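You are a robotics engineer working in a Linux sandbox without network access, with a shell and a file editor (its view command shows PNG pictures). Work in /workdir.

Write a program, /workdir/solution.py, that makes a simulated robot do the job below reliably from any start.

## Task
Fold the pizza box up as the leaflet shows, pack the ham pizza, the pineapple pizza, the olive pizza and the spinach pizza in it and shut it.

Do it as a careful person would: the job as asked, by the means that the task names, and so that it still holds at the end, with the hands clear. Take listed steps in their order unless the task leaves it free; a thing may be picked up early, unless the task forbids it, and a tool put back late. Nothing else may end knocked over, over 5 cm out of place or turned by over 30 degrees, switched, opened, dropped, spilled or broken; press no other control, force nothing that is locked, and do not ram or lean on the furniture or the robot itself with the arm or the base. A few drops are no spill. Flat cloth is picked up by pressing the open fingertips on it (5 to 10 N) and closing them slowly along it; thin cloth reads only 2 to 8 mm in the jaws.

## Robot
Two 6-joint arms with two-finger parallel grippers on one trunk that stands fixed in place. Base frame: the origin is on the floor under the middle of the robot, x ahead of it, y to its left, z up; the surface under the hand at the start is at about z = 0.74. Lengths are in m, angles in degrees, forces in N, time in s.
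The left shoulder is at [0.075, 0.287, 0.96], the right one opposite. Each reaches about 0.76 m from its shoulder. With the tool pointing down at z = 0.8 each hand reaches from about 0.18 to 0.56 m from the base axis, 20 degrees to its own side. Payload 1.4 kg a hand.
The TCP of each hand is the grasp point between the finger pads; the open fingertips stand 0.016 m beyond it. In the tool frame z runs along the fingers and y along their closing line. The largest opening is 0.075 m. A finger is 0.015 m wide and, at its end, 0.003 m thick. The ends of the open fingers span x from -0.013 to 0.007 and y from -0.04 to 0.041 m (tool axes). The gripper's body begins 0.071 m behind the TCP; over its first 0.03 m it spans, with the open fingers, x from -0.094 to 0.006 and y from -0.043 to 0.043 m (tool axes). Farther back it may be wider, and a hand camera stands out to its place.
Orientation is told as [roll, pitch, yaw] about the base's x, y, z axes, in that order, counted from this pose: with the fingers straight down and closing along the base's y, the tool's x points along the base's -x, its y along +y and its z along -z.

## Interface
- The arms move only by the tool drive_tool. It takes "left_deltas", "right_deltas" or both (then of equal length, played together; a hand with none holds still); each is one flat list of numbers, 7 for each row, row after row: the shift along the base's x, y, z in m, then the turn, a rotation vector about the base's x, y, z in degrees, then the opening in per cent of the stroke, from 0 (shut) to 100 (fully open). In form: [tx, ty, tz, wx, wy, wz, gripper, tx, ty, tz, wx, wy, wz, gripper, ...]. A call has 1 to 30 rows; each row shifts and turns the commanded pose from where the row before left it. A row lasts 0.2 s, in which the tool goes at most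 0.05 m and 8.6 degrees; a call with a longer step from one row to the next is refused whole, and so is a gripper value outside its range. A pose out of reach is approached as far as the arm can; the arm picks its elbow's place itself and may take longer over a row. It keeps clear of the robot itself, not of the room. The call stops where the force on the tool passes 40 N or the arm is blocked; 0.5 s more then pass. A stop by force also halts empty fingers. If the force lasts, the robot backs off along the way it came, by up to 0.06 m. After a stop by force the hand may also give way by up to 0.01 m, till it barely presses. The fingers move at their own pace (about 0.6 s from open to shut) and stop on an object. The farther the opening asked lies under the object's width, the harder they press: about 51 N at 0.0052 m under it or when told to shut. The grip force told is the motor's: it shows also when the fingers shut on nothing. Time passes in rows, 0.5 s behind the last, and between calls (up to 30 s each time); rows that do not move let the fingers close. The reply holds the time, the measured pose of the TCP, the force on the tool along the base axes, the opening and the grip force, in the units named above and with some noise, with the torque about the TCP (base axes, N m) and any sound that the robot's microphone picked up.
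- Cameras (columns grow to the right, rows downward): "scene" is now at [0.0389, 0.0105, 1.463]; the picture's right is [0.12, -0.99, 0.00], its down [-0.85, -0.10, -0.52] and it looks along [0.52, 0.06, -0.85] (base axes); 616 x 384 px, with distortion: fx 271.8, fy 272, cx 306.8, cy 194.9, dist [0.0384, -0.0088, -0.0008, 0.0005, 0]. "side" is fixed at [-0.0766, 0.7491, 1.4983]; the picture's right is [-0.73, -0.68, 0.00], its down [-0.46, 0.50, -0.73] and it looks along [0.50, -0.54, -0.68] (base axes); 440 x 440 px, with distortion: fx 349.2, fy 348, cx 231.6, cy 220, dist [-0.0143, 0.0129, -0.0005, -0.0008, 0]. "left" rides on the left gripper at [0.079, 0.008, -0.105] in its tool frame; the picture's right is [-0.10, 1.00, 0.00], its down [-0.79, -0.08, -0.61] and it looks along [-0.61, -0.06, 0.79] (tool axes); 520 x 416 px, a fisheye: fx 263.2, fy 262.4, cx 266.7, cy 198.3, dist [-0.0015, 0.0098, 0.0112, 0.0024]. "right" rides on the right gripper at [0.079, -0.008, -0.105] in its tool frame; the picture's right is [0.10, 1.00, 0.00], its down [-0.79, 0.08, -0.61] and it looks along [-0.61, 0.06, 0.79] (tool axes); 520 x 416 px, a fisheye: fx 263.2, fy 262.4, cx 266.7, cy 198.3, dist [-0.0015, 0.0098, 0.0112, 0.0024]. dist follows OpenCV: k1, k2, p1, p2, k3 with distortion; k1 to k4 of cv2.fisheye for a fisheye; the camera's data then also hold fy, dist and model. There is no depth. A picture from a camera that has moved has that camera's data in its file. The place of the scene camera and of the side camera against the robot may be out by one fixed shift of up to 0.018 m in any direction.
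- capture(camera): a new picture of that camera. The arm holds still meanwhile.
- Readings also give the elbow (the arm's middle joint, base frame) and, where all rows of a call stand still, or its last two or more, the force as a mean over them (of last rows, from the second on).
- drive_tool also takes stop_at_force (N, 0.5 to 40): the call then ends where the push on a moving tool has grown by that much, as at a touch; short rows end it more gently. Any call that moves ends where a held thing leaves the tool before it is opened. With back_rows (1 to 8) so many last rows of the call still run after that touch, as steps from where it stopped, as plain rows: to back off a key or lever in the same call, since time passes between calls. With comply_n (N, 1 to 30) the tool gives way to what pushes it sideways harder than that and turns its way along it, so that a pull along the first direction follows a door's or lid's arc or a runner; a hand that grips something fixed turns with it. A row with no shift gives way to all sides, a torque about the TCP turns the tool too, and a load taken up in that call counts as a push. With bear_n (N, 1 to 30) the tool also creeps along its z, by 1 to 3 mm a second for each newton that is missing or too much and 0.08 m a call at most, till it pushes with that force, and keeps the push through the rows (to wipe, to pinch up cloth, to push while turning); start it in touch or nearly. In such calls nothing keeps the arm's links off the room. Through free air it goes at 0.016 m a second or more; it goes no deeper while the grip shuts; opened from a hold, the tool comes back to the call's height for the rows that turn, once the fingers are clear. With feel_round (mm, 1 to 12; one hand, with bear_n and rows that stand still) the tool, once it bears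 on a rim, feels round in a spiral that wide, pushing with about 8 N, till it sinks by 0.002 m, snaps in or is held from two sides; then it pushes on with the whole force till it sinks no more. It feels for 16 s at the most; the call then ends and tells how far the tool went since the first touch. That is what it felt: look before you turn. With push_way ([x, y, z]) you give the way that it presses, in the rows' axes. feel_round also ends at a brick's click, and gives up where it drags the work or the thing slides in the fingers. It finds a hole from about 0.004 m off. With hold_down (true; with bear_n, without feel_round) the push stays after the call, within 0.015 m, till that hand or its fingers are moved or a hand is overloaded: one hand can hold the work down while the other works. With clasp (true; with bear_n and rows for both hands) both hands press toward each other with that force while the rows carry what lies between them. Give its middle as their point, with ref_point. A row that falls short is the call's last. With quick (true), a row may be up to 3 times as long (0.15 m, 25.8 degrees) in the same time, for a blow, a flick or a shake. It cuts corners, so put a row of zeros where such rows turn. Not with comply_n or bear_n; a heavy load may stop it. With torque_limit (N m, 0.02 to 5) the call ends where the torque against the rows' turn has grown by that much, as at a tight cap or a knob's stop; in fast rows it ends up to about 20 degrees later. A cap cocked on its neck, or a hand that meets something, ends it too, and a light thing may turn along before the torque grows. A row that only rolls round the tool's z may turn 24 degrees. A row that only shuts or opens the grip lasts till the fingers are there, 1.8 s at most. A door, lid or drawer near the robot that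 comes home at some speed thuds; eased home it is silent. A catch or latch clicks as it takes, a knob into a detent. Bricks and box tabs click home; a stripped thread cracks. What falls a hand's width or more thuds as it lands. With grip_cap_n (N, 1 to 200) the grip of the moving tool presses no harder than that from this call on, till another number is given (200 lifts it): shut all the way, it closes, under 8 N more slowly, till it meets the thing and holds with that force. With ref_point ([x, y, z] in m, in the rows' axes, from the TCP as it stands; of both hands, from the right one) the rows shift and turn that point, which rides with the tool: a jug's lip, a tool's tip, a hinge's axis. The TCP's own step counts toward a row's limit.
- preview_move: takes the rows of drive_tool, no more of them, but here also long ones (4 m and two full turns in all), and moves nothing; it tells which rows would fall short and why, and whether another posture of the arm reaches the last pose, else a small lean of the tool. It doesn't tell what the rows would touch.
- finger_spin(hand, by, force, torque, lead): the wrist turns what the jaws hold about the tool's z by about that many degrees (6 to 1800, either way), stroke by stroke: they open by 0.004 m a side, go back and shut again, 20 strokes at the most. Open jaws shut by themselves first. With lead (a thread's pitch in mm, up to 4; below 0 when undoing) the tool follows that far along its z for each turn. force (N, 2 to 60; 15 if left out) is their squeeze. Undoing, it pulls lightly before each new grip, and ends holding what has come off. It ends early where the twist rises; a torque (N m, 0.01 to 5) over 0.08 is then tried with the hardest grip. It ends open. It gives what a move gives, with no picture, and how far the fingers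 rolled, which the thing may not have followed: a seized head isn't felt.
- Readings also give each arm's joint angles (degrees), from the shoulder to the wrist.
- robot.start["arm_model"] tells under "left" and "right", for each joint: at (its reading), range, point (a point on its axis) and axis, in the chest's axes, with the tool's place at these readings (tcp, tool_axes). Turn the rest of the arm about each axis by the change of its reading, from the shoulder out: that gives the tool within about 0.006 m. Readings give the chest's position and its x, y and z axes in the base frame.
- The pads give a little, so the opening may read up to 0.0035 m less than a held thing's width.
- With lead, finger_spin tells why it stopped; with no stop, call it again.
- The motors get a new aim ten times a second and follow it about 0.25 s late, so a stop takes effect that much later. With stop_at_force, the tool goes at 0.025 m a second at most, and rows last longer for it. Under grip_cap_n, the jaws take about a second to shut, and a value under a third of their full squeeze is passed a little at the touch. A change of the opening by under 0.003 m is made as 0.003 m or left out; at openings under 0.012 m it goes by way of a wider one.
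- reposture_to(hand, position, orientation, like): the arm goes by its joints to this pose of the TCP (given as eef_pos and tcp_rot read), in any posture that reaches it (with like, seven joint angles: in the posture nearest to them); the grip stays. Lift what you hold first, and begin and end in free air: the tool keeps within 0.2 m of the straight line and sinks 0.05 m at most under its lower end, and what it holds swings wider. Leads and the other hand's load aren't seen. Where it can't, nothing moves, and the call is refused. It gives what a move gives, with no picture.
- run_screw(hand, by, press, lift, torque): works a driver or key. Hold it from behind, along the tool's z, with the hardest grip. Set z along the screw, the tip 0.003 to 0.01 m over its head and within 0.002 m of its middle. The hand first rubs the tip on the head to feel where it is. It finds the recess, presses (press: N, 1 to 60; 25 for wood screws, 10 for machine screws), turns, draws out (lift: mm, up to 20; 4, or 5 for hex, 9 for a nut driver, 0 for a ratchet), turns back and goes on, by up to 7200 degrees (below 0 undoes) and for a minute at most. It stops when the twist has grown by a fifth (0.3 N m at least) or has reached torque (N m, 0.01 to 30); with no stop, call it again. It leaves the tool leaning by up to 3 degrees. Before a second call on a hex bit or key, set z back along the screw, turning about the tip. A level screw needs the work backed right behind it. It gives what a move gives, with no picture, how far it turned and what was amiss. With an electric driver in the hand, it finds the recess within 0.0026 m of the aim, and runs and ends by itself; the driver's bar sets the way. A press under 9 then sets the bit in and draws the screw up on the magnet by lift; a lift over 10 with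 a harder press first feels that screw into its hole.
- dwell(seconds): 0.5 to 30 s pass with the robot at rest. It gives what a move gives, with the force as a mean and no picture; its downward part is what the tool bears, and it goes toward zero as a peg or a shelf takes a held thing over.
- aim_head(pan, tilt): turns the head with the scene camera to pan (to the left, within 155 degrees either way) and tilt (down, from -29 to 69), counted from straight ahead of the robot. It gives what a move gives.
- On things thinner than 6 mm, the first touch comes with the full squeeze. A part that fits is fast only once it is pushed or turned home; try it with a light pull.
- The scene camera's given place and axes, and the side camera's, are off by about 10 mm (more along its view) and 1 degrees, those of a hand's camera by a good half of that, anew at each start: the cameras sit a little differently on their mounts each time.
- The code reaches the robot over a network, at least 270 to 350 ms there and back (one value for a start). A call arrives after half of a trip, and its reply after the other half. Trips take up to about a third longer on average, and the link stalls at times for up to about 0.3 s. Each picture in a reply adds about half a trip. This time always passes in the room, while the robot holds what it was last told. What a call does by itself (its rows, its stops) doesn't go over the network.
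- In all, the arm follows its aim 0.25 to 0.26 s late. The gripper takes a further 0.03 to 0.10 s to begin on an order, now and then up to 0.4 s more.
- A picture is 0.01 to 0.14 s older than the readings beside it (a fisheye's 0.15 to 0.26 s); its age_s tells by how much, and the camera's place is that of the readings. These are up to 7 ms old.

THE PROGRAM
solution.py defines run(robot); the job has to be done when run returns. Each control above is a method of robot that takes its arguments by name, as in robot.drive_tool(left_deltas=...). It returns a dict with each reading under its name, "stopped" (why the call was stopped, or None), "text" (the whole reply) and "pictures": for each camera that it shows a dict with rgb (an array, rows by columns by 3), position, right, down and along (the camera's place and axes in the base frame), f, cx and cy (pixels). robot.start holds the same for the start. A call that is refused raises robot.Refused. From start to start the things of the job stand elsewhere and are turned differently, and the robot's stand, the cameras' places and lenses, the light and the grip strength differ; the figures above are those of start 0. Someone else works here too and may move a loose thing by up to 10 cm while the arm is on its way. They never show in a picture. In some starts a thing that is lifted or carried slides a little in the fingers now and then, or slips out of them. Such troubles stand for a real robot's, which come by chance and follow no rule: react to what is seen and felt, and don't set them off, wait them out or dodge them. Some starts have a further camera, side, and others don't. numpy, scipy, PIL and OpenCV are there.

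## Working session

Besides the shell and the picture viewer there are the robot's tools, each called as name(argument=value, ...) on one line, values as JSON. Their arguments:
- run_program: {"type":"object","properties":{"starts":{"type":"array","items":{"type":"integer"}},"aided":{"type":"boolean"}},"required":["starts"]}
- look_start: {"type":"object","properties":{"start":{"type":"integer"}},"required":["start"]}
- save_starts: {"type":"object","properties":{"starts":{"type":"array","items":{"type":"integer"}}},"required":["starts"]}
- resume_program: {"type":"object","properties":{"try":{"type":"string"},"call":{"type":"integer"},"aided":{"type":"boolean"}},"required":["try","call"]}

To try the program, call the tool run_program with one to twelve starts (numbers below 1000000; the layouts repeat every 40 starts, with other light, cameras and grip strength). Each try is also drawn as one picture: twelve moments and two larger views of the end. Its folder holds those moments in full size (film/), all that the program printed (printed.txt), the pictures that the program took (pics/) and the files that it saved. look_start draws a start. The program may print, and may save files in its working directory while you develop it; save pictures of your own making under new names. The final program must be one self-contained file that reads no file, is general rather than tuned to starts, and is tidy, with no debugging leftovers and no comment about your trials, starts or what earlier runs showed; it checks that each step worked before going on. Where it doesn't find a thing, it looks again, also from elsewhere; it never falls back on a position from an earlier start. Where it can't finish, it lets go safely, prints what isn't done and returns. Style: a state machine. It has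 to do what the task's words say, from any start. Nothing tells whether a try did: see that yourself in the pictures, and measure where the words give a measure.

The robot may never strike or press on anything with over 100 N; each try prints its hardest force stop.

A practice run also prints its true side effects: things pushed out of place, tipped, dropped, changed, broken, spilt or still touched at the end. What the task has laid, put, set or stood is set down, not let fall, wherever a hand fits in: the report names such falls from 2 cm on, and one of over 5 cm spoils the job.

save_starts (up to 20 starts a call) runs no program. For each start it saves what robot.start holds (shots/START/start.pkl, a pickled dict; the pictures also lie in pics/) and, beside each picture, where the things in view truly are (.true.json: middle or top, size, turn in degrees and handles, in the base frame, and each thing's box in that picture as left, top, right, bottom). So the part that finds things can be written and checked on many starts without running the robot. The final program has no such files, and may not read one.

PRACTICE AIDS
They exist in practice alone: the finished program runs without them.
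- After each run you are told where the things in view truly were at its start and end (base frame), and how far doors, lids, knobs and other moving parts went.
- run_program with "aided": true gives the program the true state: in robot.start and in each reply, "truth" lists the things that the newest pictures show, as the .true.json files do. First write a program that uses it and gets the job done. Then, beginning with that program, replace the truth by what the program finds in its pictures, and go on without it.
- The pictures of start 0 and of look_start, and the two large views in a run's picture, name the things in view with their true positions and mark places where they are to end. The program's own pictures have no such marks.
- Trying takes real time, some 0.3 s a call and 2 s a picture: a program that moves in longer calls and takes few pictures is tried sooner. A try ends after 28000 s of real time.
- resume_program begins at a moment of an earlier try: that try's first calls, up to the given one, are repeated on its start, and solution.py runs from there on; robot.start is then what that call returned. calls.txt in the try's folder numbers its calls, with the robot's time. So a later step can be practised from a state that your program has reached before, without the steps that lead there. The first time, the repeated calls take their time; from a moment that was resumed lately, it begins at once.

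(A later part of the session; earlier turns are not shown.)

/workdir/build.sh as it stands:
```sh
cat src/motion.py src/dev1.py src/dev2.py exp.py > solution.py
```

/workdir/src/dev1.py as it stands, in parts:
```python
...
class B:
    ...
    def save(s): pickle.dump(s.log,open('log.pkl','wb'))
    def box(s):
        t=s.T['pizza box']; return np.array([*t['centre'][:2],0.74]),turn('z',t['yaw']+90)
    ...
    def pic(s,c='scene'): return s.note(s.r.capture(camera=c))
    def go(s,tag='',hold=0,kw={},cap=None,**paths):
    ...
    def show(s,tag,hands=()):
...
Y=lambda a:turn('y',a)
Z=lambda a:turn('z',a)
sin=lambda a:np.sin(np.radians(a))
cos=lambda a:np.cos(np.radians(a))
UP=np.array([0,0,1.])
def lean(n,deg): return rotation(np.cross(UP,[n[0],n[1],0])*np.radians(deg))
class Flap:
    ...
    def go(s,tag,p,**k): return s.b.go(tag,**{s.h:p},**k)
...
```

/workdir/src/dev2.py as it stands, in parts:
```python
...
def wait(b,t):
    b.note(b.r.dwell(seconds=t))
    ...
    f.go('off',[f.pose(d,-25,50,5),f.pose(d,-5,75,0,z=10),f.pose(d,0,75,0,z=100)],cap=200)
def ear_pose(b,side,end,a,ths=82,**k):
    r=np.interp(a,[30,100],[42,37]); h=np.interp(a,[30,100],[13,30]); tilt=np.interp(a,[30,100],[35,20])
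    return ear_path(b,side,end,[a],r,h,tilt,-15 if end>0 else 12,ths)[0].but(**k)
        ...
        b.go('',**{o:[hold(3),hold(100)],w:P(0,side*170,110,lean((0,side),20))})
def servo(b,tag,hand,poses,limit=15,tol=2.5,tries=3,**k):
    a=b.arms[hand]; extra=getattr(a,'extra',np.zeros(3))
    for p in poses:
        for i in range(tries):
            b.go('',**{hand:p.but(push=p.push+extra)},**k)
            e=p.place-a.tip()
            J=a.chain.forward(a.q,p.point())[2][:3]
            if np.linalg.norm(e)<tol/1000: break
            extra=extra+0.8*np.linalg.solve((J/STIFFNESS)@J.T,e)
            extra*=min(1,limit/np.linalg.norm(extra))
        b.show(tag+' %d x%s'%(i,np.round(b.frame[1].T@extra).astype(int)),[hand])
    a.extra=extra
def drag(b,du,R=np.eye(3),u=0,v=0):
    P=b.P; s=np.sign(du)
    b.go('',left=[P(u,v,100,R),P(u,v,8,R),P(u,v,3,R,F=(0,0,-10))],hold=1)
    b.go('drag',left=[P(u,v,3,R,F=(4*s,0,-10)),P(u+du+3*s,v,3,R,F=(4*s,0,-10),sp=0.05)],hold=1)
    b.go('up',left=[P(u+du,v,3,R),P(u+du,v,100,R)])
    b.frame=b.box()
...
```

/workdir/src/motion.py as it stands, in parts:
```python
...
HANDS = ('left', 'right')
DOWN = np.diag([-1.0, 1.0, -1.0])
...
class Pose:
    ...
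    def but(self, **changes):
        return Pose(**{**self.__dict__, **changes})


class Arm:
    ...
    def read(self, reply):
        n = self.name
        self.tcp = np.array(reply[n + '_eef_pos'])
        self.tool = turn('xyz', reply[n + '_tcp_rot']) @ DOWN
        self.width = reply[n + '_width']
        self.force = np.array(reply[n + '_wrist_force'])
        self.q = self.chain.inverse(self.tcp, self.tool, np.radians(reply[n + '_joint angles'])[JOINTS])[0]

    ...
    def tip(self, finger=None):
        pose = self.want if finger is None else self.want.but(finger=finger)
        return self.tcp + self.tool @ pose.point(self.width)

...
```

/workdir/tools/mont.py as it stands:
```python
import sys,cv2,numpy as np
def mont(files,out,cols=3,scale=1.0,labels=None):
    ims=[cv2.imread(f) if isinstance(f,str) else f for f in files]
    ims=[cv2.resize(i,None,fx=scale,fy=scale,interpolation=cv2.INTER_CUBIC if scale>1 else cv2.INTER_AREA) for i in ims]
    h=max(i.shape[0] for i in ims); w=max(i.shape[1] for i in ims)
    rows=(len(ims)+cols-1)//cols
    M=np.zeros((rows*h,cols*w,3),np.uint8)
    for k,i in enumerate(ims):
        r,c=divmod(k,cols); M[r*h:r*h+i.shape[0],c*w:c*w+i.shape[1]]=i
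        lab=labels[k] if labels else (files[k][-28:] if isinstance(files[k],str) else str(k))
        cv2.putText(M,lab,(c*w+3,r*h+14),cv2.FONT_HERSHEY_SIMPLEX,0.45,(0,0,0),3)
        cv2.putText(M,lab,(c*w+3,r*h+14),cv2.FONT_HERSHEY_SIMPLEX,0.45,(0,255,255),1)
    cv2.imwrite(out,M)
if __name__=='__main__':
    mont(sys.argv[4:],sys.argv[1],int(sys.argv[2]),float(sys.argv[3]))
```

```bash
cd /workdir && python tools/lay.py
```

```text
0 [0.373, 0.142] -2.0 board [ 0.44 -0.12] 4 ymax -0.00 gap 0.001  || 1 [0.412, 0.193] -12.0 board [ 0.47 -0.1 ] 4 ymax 0.00 gap 0.014 
2 [0.351, 0.068] 4.0 board [ 0.44 -0.19] 4 ymax -0.08 gap 0.021  || 3 [0.411, 0.162] -8.0 board [ 0.53 -0.15] 4 ymax -0.05 gap 0.043 
4 [0.371, 0.069] -8.0 board [ 0.42 -0.23] 4 ymax -0.13 gap 0.051  || 5 [0.323, 0.174] -9.0 board [ 0.36 -0.13] 4 ymax -0.02 gap 0.052 
6 [0.351, 0.187] -5.0 board [ 0.39 -0.1 ] 4 ymax 0.01 gap 0.025  || 7 [0.293, 0.25] -6.0 board [ 0.46 -0.08] 4 ymax 0.06 gap 0.033 
8 [0.388, 0.05] 8.0 board [ 0.45 -0.22] 4 ymax -0.09 gap 0.017  || 9 [0.292, 0.205] -14.0 board [ 0.45 -0.13] 4 ymax -0.03 gap 0.027 
10 [0.345, 0.14] -27.0 board [ 0.35 -0.21] 4 ymax -0.11 gap 0.041  || 11 [0.374, 0.179] -16.0 board [ 0.39 -0.17] 4 ymax -0.07 gap 0.067 
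12 [0.364, 0.24] 4.0 board [ 0.44 -0.05] 4 ymax 0.04 gap 0.057  || 13 [0.342, 0.167] -10.0 board [ 0.38 -0.1 ] 4 ymax 0.02 gap 0.009 
14 [0.369, 0.044] 19.0 board [ 0.4  -0.23] 4 ymax -0.11 gap 0.031  || 15 [0.431, 0.226] 7.0 board [ 0.41 -0.09] 4 ymax 0.01 gap 0.077 
16 [0.41, 0.139] 2.0 board [ 0.54 -0.14] 4 ymax -0.03 gap 0.026  || 17 [0.33, 0.206] 4.0 board [ 0.36 -0.06] 4 ymax 0.04 gap 0.019 
18 [0.393, 0.075] -2.0 board [ 0.44 -0.2 ] 4 ymax -0.10 gap 0.032  || 19 [0.441, 0.204] 3.0 board [ 0.49 -0.13] 4 ymax -0.01 gap 0.079 
20 [0.394, 0.307] -8.0 board [ 0.48 -0.03] 4 ymax 0.08 gap 0.062  || 21 [0.322, 0.116] -8.0 board [ 0.42 -0.16] 4 ymax -0.03 gap -0.014 
22 [0.36, 0.225] 6.0 board [ 0.4  -0.04] 4 ymax 0.05 gap 0.027  || 23 [0.298, 0.182] 2.0 board [ 0.37 -0.08] 4 ymax 0.02 gap 0.020 
24 [0.331, 0.151] -17.0 board [ 0.47 -0.17] 4 ymax -0.04 gap 0.007  || 25 [0.383, 0.164] -2.0 board [ 0.5  -0.14] 4 ymax -0.02 gap 0.036 
26 [0.379, 0.2] -16.0 board [ 0.53 -0.14] 4 ymax -0.03 gap 0.019  || 27 [0.392, 0.043] 12.0 board [ 0.46 -0.21] 4 ymax -0.09 gap 0.011 
28 [0.43, 0.242] -12.0 board [ 0.47 -0.05] 4 ymax 0.06 gap 0.041  || 29 [0.302, 0.081] 24.0 board [ 0.36 -0.21] 4 ymax -0.12 gap 0.025 
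30 [0.286, 0.196] -21.0 board [ 0.36 -0.14] 4 ymax -0.03 gap 0.014  || 31 [0.362, 0.171] -5.0 board [ 0.46 -0.12] 4 ymax 0.00 gap 0.022 
32 [0.34, 0.173] -16.0 board [ 0.42 -0.14] 4 ymax -0.02 gap 0.003  || 33 [0.349, 0.211] 0.0 board [ 0.36 -0.07] 4 ymax 0.03 gap 0.043 
34 [0.409, 0.198] -2.0 board [ 0.47 -0.07] 4 ymax 0.05 gap 0.008  || 35 [0.368, 0.163] -9.0 board [ 0.43 -0.18] 4 ymax -0.07 gap 0.063 
36 [0.351, 0.16] -8.0 board [ 0.43 -0.09] 4 ymax 0.01 gap -0.004  || 37 [0.376, 0.083] -9.0 board [ 0.42 -0.19] 4 ymax -0.08 gap 0.003 
38 [0.353, 0.233] -15.0 board [ 0.5  -0.08] 4 ymax 0.03 gap 0.025  || 39 [0.296, 0.154] 13.0 board [ 0.31 -0.15] 4 ymax -0.05 gap 0.042 
```

View /workdir/tmp/m.png

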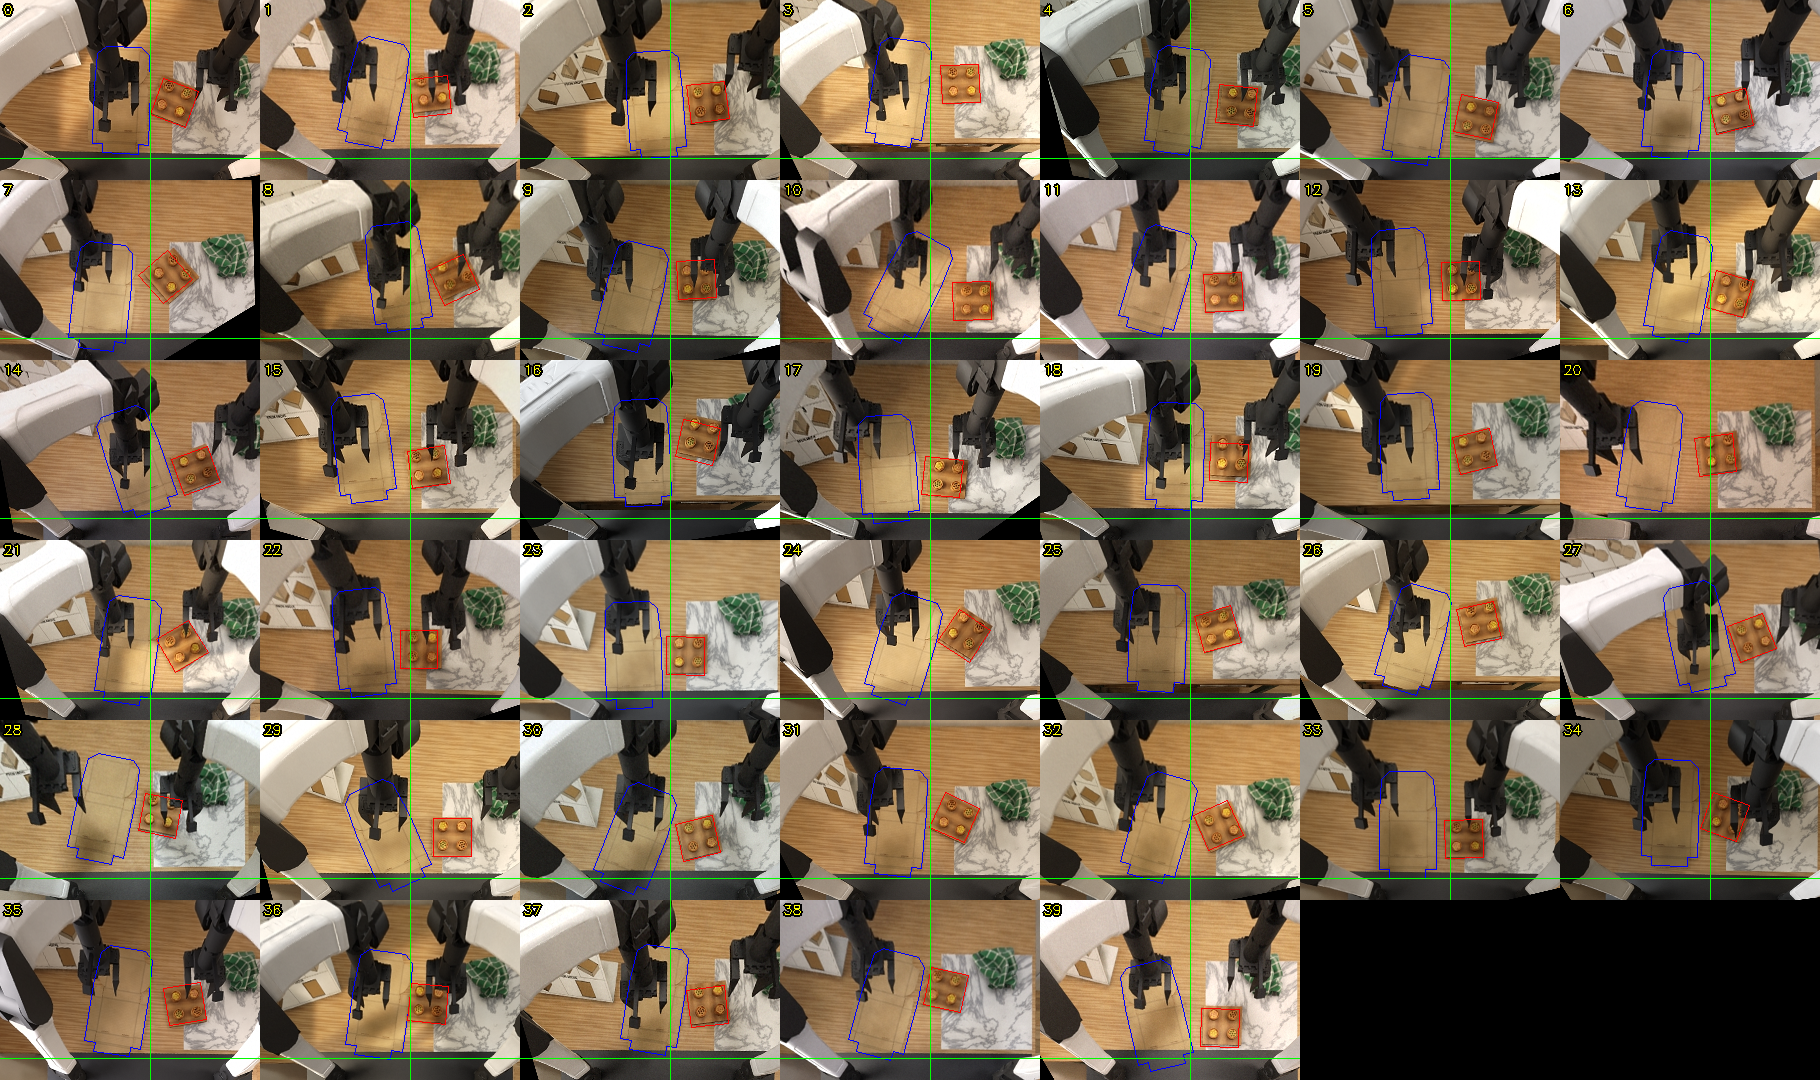

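```bash
cd /workdir && python - <<'E'
s=open('src/dev2.py').read()
i=s.index('def ear_pose'); j=s.index('def servo')
s=s[:i]+'''def outline(R,depth):
    """Corners of the shut fingers (mm from the tip), cut off at that height over the tip."""
    out=[]
    for x0,dx in ((5,0),(-5,-0.84)):
        for s in (-1,1):
            p=R@DOWN@np.array([x0,3*s,0]); d=R@DOWN@np.array([dx,0.305*s,-1])
            out+=[p,p+d*np.clip((depth-p[2])/max(d[2],0.05),0,60)]
    return np.array(out)
def ear_pose(b,side,end,a,load=1,**k):
    z=np.interp(a,[25,70],[9,35]); r=np.interp(a,[25,100],[42,38])
    R=lean((0,side),np.interp(a,[35,100],[33,25]))@(Y(-10) if end>0 else Z(side*np.interp(a,[35,100],[60,0])))
    d=np.array([end*cos(a),-side*sin(a),0]); t=np.array([-end*sin(a),-side*cos(a),0])
    pts=outline(R,48-z); h=pts@t; w=np.exp((h-h.max())/1.5); c=w@pts/w.sum()
    p=np.array([86*end,94*side,z])+(r-c@d)*d-(1.5+h.max())*t
    F=load*np.interp(a,[-10,20,150],[0,1,3.5])*(t-UP*np.interp(a,[90,150],[0,0.7]))
    return b.P(*p,R,F=F,sp=0.08).but(**k)
def hold_on(b,hand,u,v,R,F=13,tag=''):
    b.go('',**{hand:[b.P(u,v,100,R),b.P(u,v,14,R)]},hold=1)
    b.go(tag,**{hand:[b.P(u,v,3,R,sp=0.04),b.P(u,v,3,R,F=(0,0,-F))]},hold=1)
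def hold_off(b,hand):
    p=b.arms[hand].want.but(push=np.zeros(3),speed=0.15)
    b.go('',**{hand:[p,p.but(place=p.place+[0,0,0.1])]})
def ears(b,t=10,sides=(1,-1),ends=(-1,1)):
    P=b.P
    for side in sides:
        w,o=HANDS[::side]
        b.go('',**{w:P(0,side*170,110,lean((0,side),30))})
        hold_on(b,o,0,-side*35,lean((0,-side),25))
        for end in ends:
            E=lambda a,load=1:[ear_pose(b,side,end,x,load) for x in a]
            p=E([-35])[0]
            b.go('',**{w:[p.but(place=p.place+[0,0,0.07],speed=0.15),p]},hold=1)
            b.go('25',**{w:E([0,25])})
            b.go('70',**{w:E([45,70])})
            top=143 if end<0 else 157
            b.go('',**{w:E([90,110,130,top])})
            b.arms[w].extra=np.zeros(3); servo(b,'top',w,E([top]),limit=8,tol=2)
            wait(b,t); b.show('held')
            ps=E([130,110],0.5)+E([90,70],0)
            b.go('off',**{w:ps+[ps[-1].but(place=ps[-1].place+[0,0,0.05])]})
        hold_off(b,o)
        b.go('',**{w:P(0,side*170,110,lean((0,side),20))})
'''+s[j:]
open('src/dev2.py','w').write(s)
E
cat > exp.py <<'E'
def run(robot):
    b=B(robot,('038_start0',89)); b.frame=b.box(); P=b.P
    ears(b)
    b.pic(); b.frame=b.box(); b.show('end')
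    b.save()
E
sh build.sh
```

```text
(no output)
```

resume_program(try="038_start0", call=89, aided=true)

```text
start 0: the program ran to its end; ended at 553 s after 47 calls; force stops 0; side effects: none; picture: runs/039_start0/film.png
truly, at the start (base frame, m): pizza box middle [0.373, 0.142, 0.741], turned -92.0 degrees; ham pizza middle [0.41, -0.065, 0.759], turned 70.0 degrees; pizza box inside top [0.374, 0.142, 0.743], turned -92.0 degrees; pineapple pizza middle [0.379, -0.15, 0.759], turned 140.0 degrees; olive pizza middle [0.494, -0.096, 0.759], turned -150.0 degrees; spinach pizza middle [0.463, -0.181, 0.759], turned -80.0 degrees; small beech board middle [0.437, -0.123, 0.745], turned 70.0 degrees; pizza box right front ear middle [0.254, 0.028, 0.741], turned to -0.0 degrees (shut 90.0, open 0.0); pizza box front wall middle [0.26, 0.146, 0.741], turned to -0.0 degrees (shut 90.0, open 0.0); pizza box wall top middle [0.232, 0.147, 0.741], turned to -0.0 degrees (shut 90.0, open 0.0); pizza box inner wall middle [0.205, 0.148, 0.741], turned to 0.0 degrees (shut 90.0, open 0.0); pizza box right side middle [0.369, 0.024, 0.741], turned to 0.0 degrees (shut 90.0, open 0.0); pizza box left front ear middle [0.262, 0.264, 0.741], turned to -0.0 degrees (shut 90.0, open 0.0); pizza box left side middle [0.376, 0.261, 0.741], turned to 0.0 degrees (shut 90.0, open 0.0); napkin middle [0.536, -0.398, 0.759], its own corners [[0.519, -0.476, 0.741], [0.457, -0.378, 0.741], [0.627, -0.301, 0.741], [0.66, -0.479, 0.741]], 32% lying open; pizza box right back ear middle [0.482, 0.021, 0.741], turned to 0.0 degrees (shut 90.0, open 0.0)
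truly, at the end (base frame, m): pizza box middle [0.36, 0.141, 0.741], turned -96.0 degrees; ham pizza middle [0.41, -0.067, 0.759], turned 70.0 degrees; pizza box inside top [0.362, 0.141, 0.743], turned -96.0 degrees; pineapple pizza middle [0.379, -0.151, 0.759], turned 140.0 degrees; olive pizza middle [0.494, -0.097, 0.759], turned -150.0 degrees; spinach pizza middle [0.464, -0.182, 0.759], turned -80.0 degrees; pizza box left side middle [0.37, 0.241, 0.765], turned to 76.3 degrees (shut 90.0, open 0.0); pizza box left back ear middle [0.45, 0.207, 0.771], turned to 94.8 degrees (shut 90.0, open 0.0); pizza box right side middle [0.351, 0.047, 0.766], turned to 88.7 degrees (shut 90.0, open 0.0); pizza box right back ear middle [0.462, 0.049, 0.766], turned to 26.7 degrees (shut 90.0, open 0.0); pizza box back wall middle [0.473, 0.13, 0.742], turned to 0.0 degrees (shut 90.0, open 0.0); pizza box left front ear middle [0.257, 0.24, 0.768], turned to 24.2 degrees (shut 90.0, open 0.0); small beech board middle [0.437, -0.124, 0.745], turned 70.0 degrees; pizza box front wall middle [0.247, 0.152, 0.741], turned to -0.0 degrees (shut 90.0, open 0.0); pizza box right front ear middle [0.247, 0.078, 0.766], turned to 45.6 degrees (shut 90.0, open 0.0); pizza box wall top middle [0.22, 0.155, 0.742], turned to 1.0 degrees (shut 90.0, open 0.0)
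truly, parts that move: pizza box right front ear turns from 90 (shut) to 0 (open) degrees: -0 at the start, -31 to 80.2 on the way, 45.6 at the end; pizza box front wall turns from 90 (shut) to 0 (open) degrees: -0 at the start, -0.6 to 0.3 on the way, -0 at the end; pizza box wall top turns from 90 (shut) to 0 (open) degrees: -0 at the start, -0.1 to 1.3 on the way, 1 at the end; pizza box inner wall turns from 90 (shut) to 0 (open) degrees: 0 at the start, -0.1 to 0.2 on the way, 0.2 at the end; pizza box right side turns from 90 (shut) to 0 (open) degrees: 0 at the start, 0 to 148.9 on the way, 88.7 at the end; pizza box left front ear turns from 90 (shut) to 0 (open) degrees: -0 at the start, -29.5 to 49.9 on the way, 24.2 at the end; pizza box left side turns from 90 (shut) to 0 (open) degrees: 0 at the start, 0 to 148.5 on the way, 76.3 at the end; pizza box right back ear turns from 90 (shut) to 0 (open) degrees: 0 at the start, -31.6 to 52.9 on the way, 26.7 at the end
94 25 L[-128 85 8] e[-3 2 -1] F[-3 -4 3] M[-1 0 1] w0/38 | 378 144 741 -2 lbe=-13 lfe=19 ls=88 rbe=-14 rfe=-13 rs=89 
95 70 L[-118 70 24] e[1 18 -11] F[3 -8 8] M[3 -1 -3] w0/38 | 377 143 742 -1 lfe=50 ls=93 
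99 top 2 x[ 2 -6  5] L[-91 92 25] e[-14 25 -10] F[9 -6 3] M[-4 -2 -1] w0/38 | 381 135 742 1 lfe=38 
100 held | 383 134 742 0  
101 off L[-112 71 84] e[7 2 -1] F[0 1 3] M[-1 1 1] w0/38 | 381 132 741 2 lfe=24 ls=89 
103 25 L[132 82 14] e[0 -1 5] F[-1 -1 0] M[0 0 1] w0/38 | 381 132 741 2 lbe=18 
104 70 L[103 61 29] e[-6 -2 -6] F[-9 -2 3] M[1 0 1] w0/38 | 381 132 741 2 lbe=80 ls=84 
108 top 2 x[ 2 -4  3] L[57 74 31] e[-4 5 -4] F[-2 -1 1] M[-1 -1 0] w0/38 | 381 132 741 2 lbe=159 ls=75 
109 held | 381 132 741 2 lbe=153 ls=74 
110 off L[111 64 82] e[2 1 -3] F[1 0 4] M[-1 1 0] w0/38 | 381 132 741 2 lbe=95 ls=76 
117 25 R[-130 -60 13] e[3 3 4] F[3 5 -3] M[-1 0 -1] w0/38 | 381 134 741 2 rfe=42 rs=87 
118 70 R[-131 -48 22] e[-5 -18 -13] F[8 11 -4] M[-1 0 2] w0/38 | 381 134 741 2 rfe=54 rs=92 
122 top 2 x[4 7 0] R[-115 -63 24] e[-24 -26 -11] F[14 9 -5] M[0 0 2] w0/38 | 388 135 741 4 rfe=79 
123 held | 391 136 741 5 rfe=80 
124 off R[-132 -21 85] e[6 3 0] F[1 1 4] M[0 2 0] w0/37 | 391 136 741 5 rfe=46 rs=89 
126 25 R[109 -89 12] e[2 -2 3] F[11 7 -2] M[-1 1 -1] w0/38 | 391 136 741 5 rbe=21 rs=90 
127 70 R[104 -81 18] e[15 -19 -17] F[-5 5 6] M[-2 0 -1] w0/38 | 389 136 741 5 rbe=53 rs=93 
131 top 2 x[-5  6  3] R[97 -85 19] e[19 -32 -16] F[-13 4 3] M[0 2 1] w0/38 | 363 140 741 -5 rbe=43 
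132 held | 360 141 741 -5 rbe=44 
133 off R[136 -47 79] e[7 -1 -6] F[2 1 4] M[0 1 0] w0/38 | 360 142 741 -6 rbe=27 rs=89 
136 end | 360 141 741 -6
```

```bash
cd /workdir
python - <<'E'
s=open('src/dev2.py').read()
i=s.index('def outline'); j=s.index('def hold_on')
s=s[:i]+'''def outline(R,depth,faces=(-1,1)):
    """Corners of the shut fingers (mm from the tip), cut off at that height over the tip."""
    out=[]
    for x0,dx in ((5,0),(-5,-0.84)):
        for s in faces:
            p=R@DOWN@np.array([x0,3*s,0]); d=R@DOWN@np.array([dx,0.305*s,-1])
            out+=[p,p+d*np.clip((depth-p[2])/max(d[2],0.05),0,60)]
    return np.array(out)
def on_ear(side,end,a,r,z,R,faces=(-1,1)):
    d=np.array([end*cos(a),-side*sin(a),0]); t=np.array([-end*sin(a),-side*cos(a),0])
    pts=outline(R,48-z,faces); h=pts@t; w=np.exp((h-h.max())/1.5); c=w@pts/w.sum()
    return np.array([86*end,94*side,z])+(r-c@d)*d-(1.5+h.max())*t,t
def ear_pose(b,side,end,a,load=1):
    z=np.interp(a,[35,80],[9,35]); r=np.interp(a,[25,100],[42,38])
    R=lean((0,side),np.interp(a,[60,100],[33,22]))@(Y(-8) if end>0 else Y(np.interp(a,[0,45,80,100],[0,-20,-20,0]))@Z(side*60))
    p,t=on_ear(side,end,a,r,z,R)
    return b.P(*p,R,F=load*np.interp(a,[-10,20,150],[0,1,3.5])*t,sp=0.08)
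def ear_pinch(b,side,end,a,lam,pitch,load=1):
    R=lean((0,side),lam)@Y(pitch)
    p,t=on_ear(side,end,a,41,np.interp(a,[50,100],[30,34]),R,(0,-side))
    gap=(95.5+np.interp(a,[85,110],[6,-1])-side*p[1])/cos(lam)
    return b.P(*p,R,gap,-side,F=load*np.interp(a,[60,100,150],[0,2.5,1.5])*np.array([-end,0,0]),sp=0.06)
'''+s[j:]
i=s.index('def ears'); j=s.index('def servo')
s=s[:i]+'''def ears(b,t=10,sides=(1,-1),ends=(-1,1)):
    P=b.P
    above=lambda p,h:p.but(place=p.place+[0,0,h],speed=0.15)
    for side in sides:
        w,o=HANDS[::side]
        b.go('',**{w:P(0,side*170,110,lean((0,side),30))})
        hold_on(b,o,0,-side*35,lean((0,-side),25))
        for end in ends:
            b.frame=b.box()
            E=lambda a,load=1:[ear_pose(b,side,end,x,load) for x in a]
            p=E([-35])[0]
            b.go('',**{w:[above(p,0.07),p]},hold=1)
            b.go('50',**{w:E([0,25,50])})
            b.go('112',**{w:E([65,80,95,112])},hold=8)
            ps=E([90],0.5)+E([70],0); ps.append(ps[-1].but(place=E([45],0)[0].place*[1,1,0]+ps[-1].place*[0,0,1]))
            b.go('off',**{w:ps+[above(ps[-1],0.04)]})
            lam,pitch=(12,-25 if end>0 else -10) if side<0 else (3,-10 if end>0 else 0)
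            E=lambda a,load=1:[ear_pinch(b,side,end,x,lam,pitch,load) for x in a]
            p=E([40])[0]
            b.go('',**{w:[above(p,0.04),p]},hold=1)
            top=143 if end<0 else 157
            b.go('110',**{w:E([60,85,110])})
            b.go('top',**{w:E([125,top])},hold=1)
            wait(b,t); b.show('held')
            ps=E([125,110],0.5)+E([90,70],0)
            b.go('off',**{w:ps+[above(ps[-1],0.05)]})
        hold_off(b,o)
        b.go('',**{w:P(0,side*170,110,lean((0,side),20))})
'''+s[j:]
open('src/dev2.py','w').write(s)
E
cat > exp.py <<'E'
def run(robot):
    b=B(robot,('038_start0',89)); b.frame=b.box(); P=b.P
    drag(b,14)
    ears(b)
    b.pic(); b.frame=b.box(); b.show('end')
    b.save()
E
sh build.sh
```

```text
(no output)
```

resume_program(try="038_start0", call=89, aided=true)

```text
start 0: the program ran to its end; ended at 584 s after 50 calls; force stops 0; side effects: none; picture: runs/040_start0/film.png
truly, at the start (base frame, m): pizza box middle [0.373, 0.142, 0.741], turned -92.0 degrees; ham pizza middle [0.41, -0.065, 0.759], turned 70.0 degrees; pizza box inside top [0.374, 0.142, 0.743], turned -92.0 degrees; pineapple pizza middle [0.379, -0.15, 0.759], turned 140.0 degrees; olive pizza middle [0.494, -0.096, 0.759], turned -150.0 degrees; spinach pizza middle [0.463, -0.181, 0.759], turned -80.0 degrees; small beech board middle [0.437, -0.123, 0.745], turned 70.0 degrees; pizza box right front ear middle [0.254, 0.028, 0.741], turned to -0.0 degrees (shut 90.0, open 0.0); pizza box front wall middle [0.26, 0.146, 0.741], turned to -0.0 degrees (shut 90.0, open 0.0); pizza box wall top middle [0.232, 0.147, 0.741], turned to -0.0 degrees (shut 90.0, open 0.0); pizza box inner wall middle [0.205,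 0.148, 0.741], turned to 0.0 degrees (shut 90.0, open 0.0); pizza box right side middle [0.369, 0.024, 0.741], turned to 0.0 degrees (shut 90.0, open 0.0); pizza box left front ear middle [0.262, 0.264, 0.741], turned to -0.0 degrees (shut 90.0, open 0.0); pizza box left side middle [0.376, 0.261, 0.741], turned to 0.0 degrees (shut 90.0, open 0.0); napkin middle [0.536, -0.398, 0.759], its own corners [[0.519, -0.476, 0.741], [0.457, -0.378, 0.741], [0.627, -0.301, 0.741], [0.66, -0.479, 0.741]], 32% lying open; pizza box right back ear middle [0.482, 0.021, 0.741], turned to 0.0 degrees (shut 90.0, open 0.0)
truly, at the end (base frame, m): pizza box middle [0.395, 0.142, 0.741], turned -90.0 degrees; ham pizza middle [0.41, -0.067, 0.759], turned 70.0 degrees; pizza box inside top [0.397, 0.142, 0.743], turned -90.0 degrees; pineapple pizza middle [0.379, -0.151, 0.759], turned 140.0 degrees; olive pizza middle [0.494, -0.097, 0.759], turned -150.0 degrees; spinach pizza middle [0.464, -0.182, 0.759], turned -80.0 degrees; pizza box left side middle [0.395, 0.237, 0.766], turned to 86.6 degrees (shut 90.0, open 0.0); pizza box left front ear middle [0.309, 0.208, 0.767], turned to 88.2 degrees (shut 90.0, open 0.0); pizza box right side middle [0.396, 0.048, 0.766], turned to 89.3 degrees (shut 90.0, open 0.0); pizza box left back ear middle [0.478, 0.211, 0.767], turned to 96.2 degrees (shut 90.0, open 0.0); small beech board middle [0.437, -0.124, 0.745], turned 70.0 degrees; pizza box front wall middle [0.282, 0.142, 0.742], turned to 0.0 degrees (shut 90.0, open 0.0); pizza box right back ear middle [0.479, 0.075, 0.766], turned to 94.8 degrees (shut 90.0, open 0.0); pizza box back wall middle [0.509, 0.142, 0.742], turned to 0.0 degrees (shut 90.0, open 0.0);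 pizza box right front ear middle [0.285, 0.063, 0.766], turned to 32.1 degrees (shut 90.0, open 0.0); pizza box wall top middle [0.255, 0.142, 0.742], turned to 0.2 degrees (shut 90.0, open 0.0)
truly, parts that move: pizza box right front ear turns from 90 (shut) to 0 (open) degrees: -0 at the start, -13.2 to 41.7 on the way, 32.1 at the end; pizza box front wall turns from 90 (shut) to 0 (open) degrees: -0 at the start, -0 to 0.2 on the way, 0 at the end; pizza box wall top turns from 90 (shut) to 0 (open) degrees: -0 at the start, -0.1 to 0.2 on the way, 0.2 at the end; pizza box inner wall turns from 90 (shut) to 0 (open) degrees: 0 at the start, -0.1 to 0 on the way, 0 at the end; pizza box right side turns from 90 (shut) to 0 (open) degrees: 0 at the start, 0 to 92.3 on the way, 89.3 at the end; pizza box left front ear turns from 90 (shut) to 0 (open) degrees: -0 at the start, -12.2 to 149.1 on the way, 88.2 at the end; pizza box left side turns from 90 (shut) to 0 (open) degrees: 0 at the start, 0 to 92 on the way, 86.6 at the end; pizza box right back ear turns from 90 (shut) to 0 (open) degrees: 0 at the start, -13.6 to 159.2 on the way, 94.8 at the end
 drag L[0 4 2] e[-4 4 -1] F[13 -1 -12] M[0 0 -1] w0/40 | 391 143 741 -2 lbe=-13 lfe=-12 ls=88 rbe=-14 rfe=-13 rs=89 
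92 up L[7 -1 97] e[7 -1 -3] F[1 -1 3] M[1 1 0] w0/40 | 392 143 741 -2  
97 50 L[-125 67 14] e[-10 0 -3] F[0 -3 4] M[-1 -1 1] w0/40 | 392 143 741 -2 lfe=41 
98 112 L[-104 43 36] e[-12 5 1] F[11 -3 -7] M[0 1 -2] w0/40 | 392 143 741 -2 lfe=86 ls=92 
99 off L[-105 76 72] e[13 6 3] F[0 2 1] M[-1 0 0] w0/39 | 392 143 741 -2 lfe=47 ls=88 
101 110 L[-74 54 35] e[16 -1 1] F[6 -3 -2] M[0 0 0] w40/0 | 392 143 741 -2 lfe=126 ls=91 
102 top L[-61 70 34] e[10 2 0] F[6 0 -1] M[0 0 -1] w27/0 | 392 143 741 -2 lfe=148 ls=88 
103 held | 392 143 741 -2 lfe=149 ls=87 
104 off L[-109 61 83] e[12 -1 1] F[1 0 2] M[0 1 0] w39/0 | 392 143 741 -2 lfe=88 ls=86 
106 50 L[112 66 11] e[-7 1 -7] F[-9 -3 3] M[0 0 1] w0/40 | 392 143 741 -2 lbe=59 ls=85 
107 112 L[63 44 31] e[-19 2 -4] F[-8 -1 2] M[1 0 1] w0/39 | 392 143 741 -1 lbe=129 ls=90 
108 off L[125 67 62] e[2 1 -7] F[1 0 3] M[-2 0 -1] w0/39 | 392 143 741 -1 lbe=70 ls=84 
110 110 L[65 57 27] e[-17 4 -7] F[-8 -1 3] M[0 -1 1] w39/0 | 392 143 741 -1 lbe=129 
111 top L[51 78 29] e[-6 4 -5] F[-8 3 3] M[-1 0 -1] w19/1 | 392 143 741 -1 lbe=161 ls=88 
112 held | 391 143 741 -1  
113 off L[118 61 79] e[6 1 -2] F[2 1 3] M[-1 1 -1] w39/0 | 391 143 741 -1 lbe=96 ls=87 
120 50 R[-126 -78 12] e[-12 -9 -6] F[1 2 1] M[2 0 -1] w0/38 MISS 0.012 | 392 143 741 -2 rfe=28 rs=88 
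121 112 R[-70 -41 37] e[22 -1 2] F[5 4 -2] M[0 1 1] w0/38 MISS 0.012 | 392 143 741 -2 rfe=42 rs=89 
122 off R[-111 -67 75] e[5 5 5] F[-1 2 3] M[-1 1 -1] w0/38 MISS 0.012 | 392 143 741 -2 rfe=22 rs=73 
124 110 R[-99 -55 37] e[-12 -3 3] F[11 6 -1] M[0 2 2] w43/0 | 392 143 741 -1 rfe=29 rs=83 
125 top R[-94 -65 35] e[-22 -2 1] F[12 7 -2] M[-1 1 1] w30/0 | 395 142 741 0 rfe=33 rs=90 
126 held | 396 142 741 0  
127 off R[-115 -48 87] e[6 7 5] F[0 2 3] M[-1 0 -1] w44/0 | 396 142 741 0 rfe=32 rs=87 
129 50 R[116 -60 18] e[-3 5 1] F[-10 -4 3] M[-1 0 0] w0/39 | 396 142 741 0 rbe=58 
130 112 R[70 -39 35] e[-12 5 0] F[-12 -8 1] M[-1 0 -1] w0/39 | 395 142 741 0 rbe=115 rs=92 
131 off R[125 -66 65] e[2 2 -5] F[2 1 3] M[-1 0 1] w0/39 | 395 142 741 0 rbe=50 rs=77 
133 110 R[72 -55 25] e[-15 -2 -9] F[-9 -7 2] M[1 -1 0] w43/1 | 395 142 741 0 rbe=129 rs=82 
134 top R[54 -78 27] e[-8 -4 -7] F[-8 -6 2] M[1 -1 0] w21/0 | 395 142 741 0 rbe=159 rs=81 
135 held | 395 142 741 0  
136 off R[121 -58 76] e[5 2 -6] F[1 0 3] M[0 1 1] w43/0 | 395 142 741 0 rbe=95 rs=89 
139 end | 395 142 741 0
```

```bash
cd /workdir && ls runs | tail -10 && wc -l src/*.py exp.py
```

```text
031_start0
032_start0
033_start0
034_start0
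035_start0
036_start0
037_start0
038_start0
039_start0
040_start0
   57 src/dev0.py
   94 src/dev1.py
  101 src/dev2.py
  131 src/motion.py
    6 exp.py
  389 total
```

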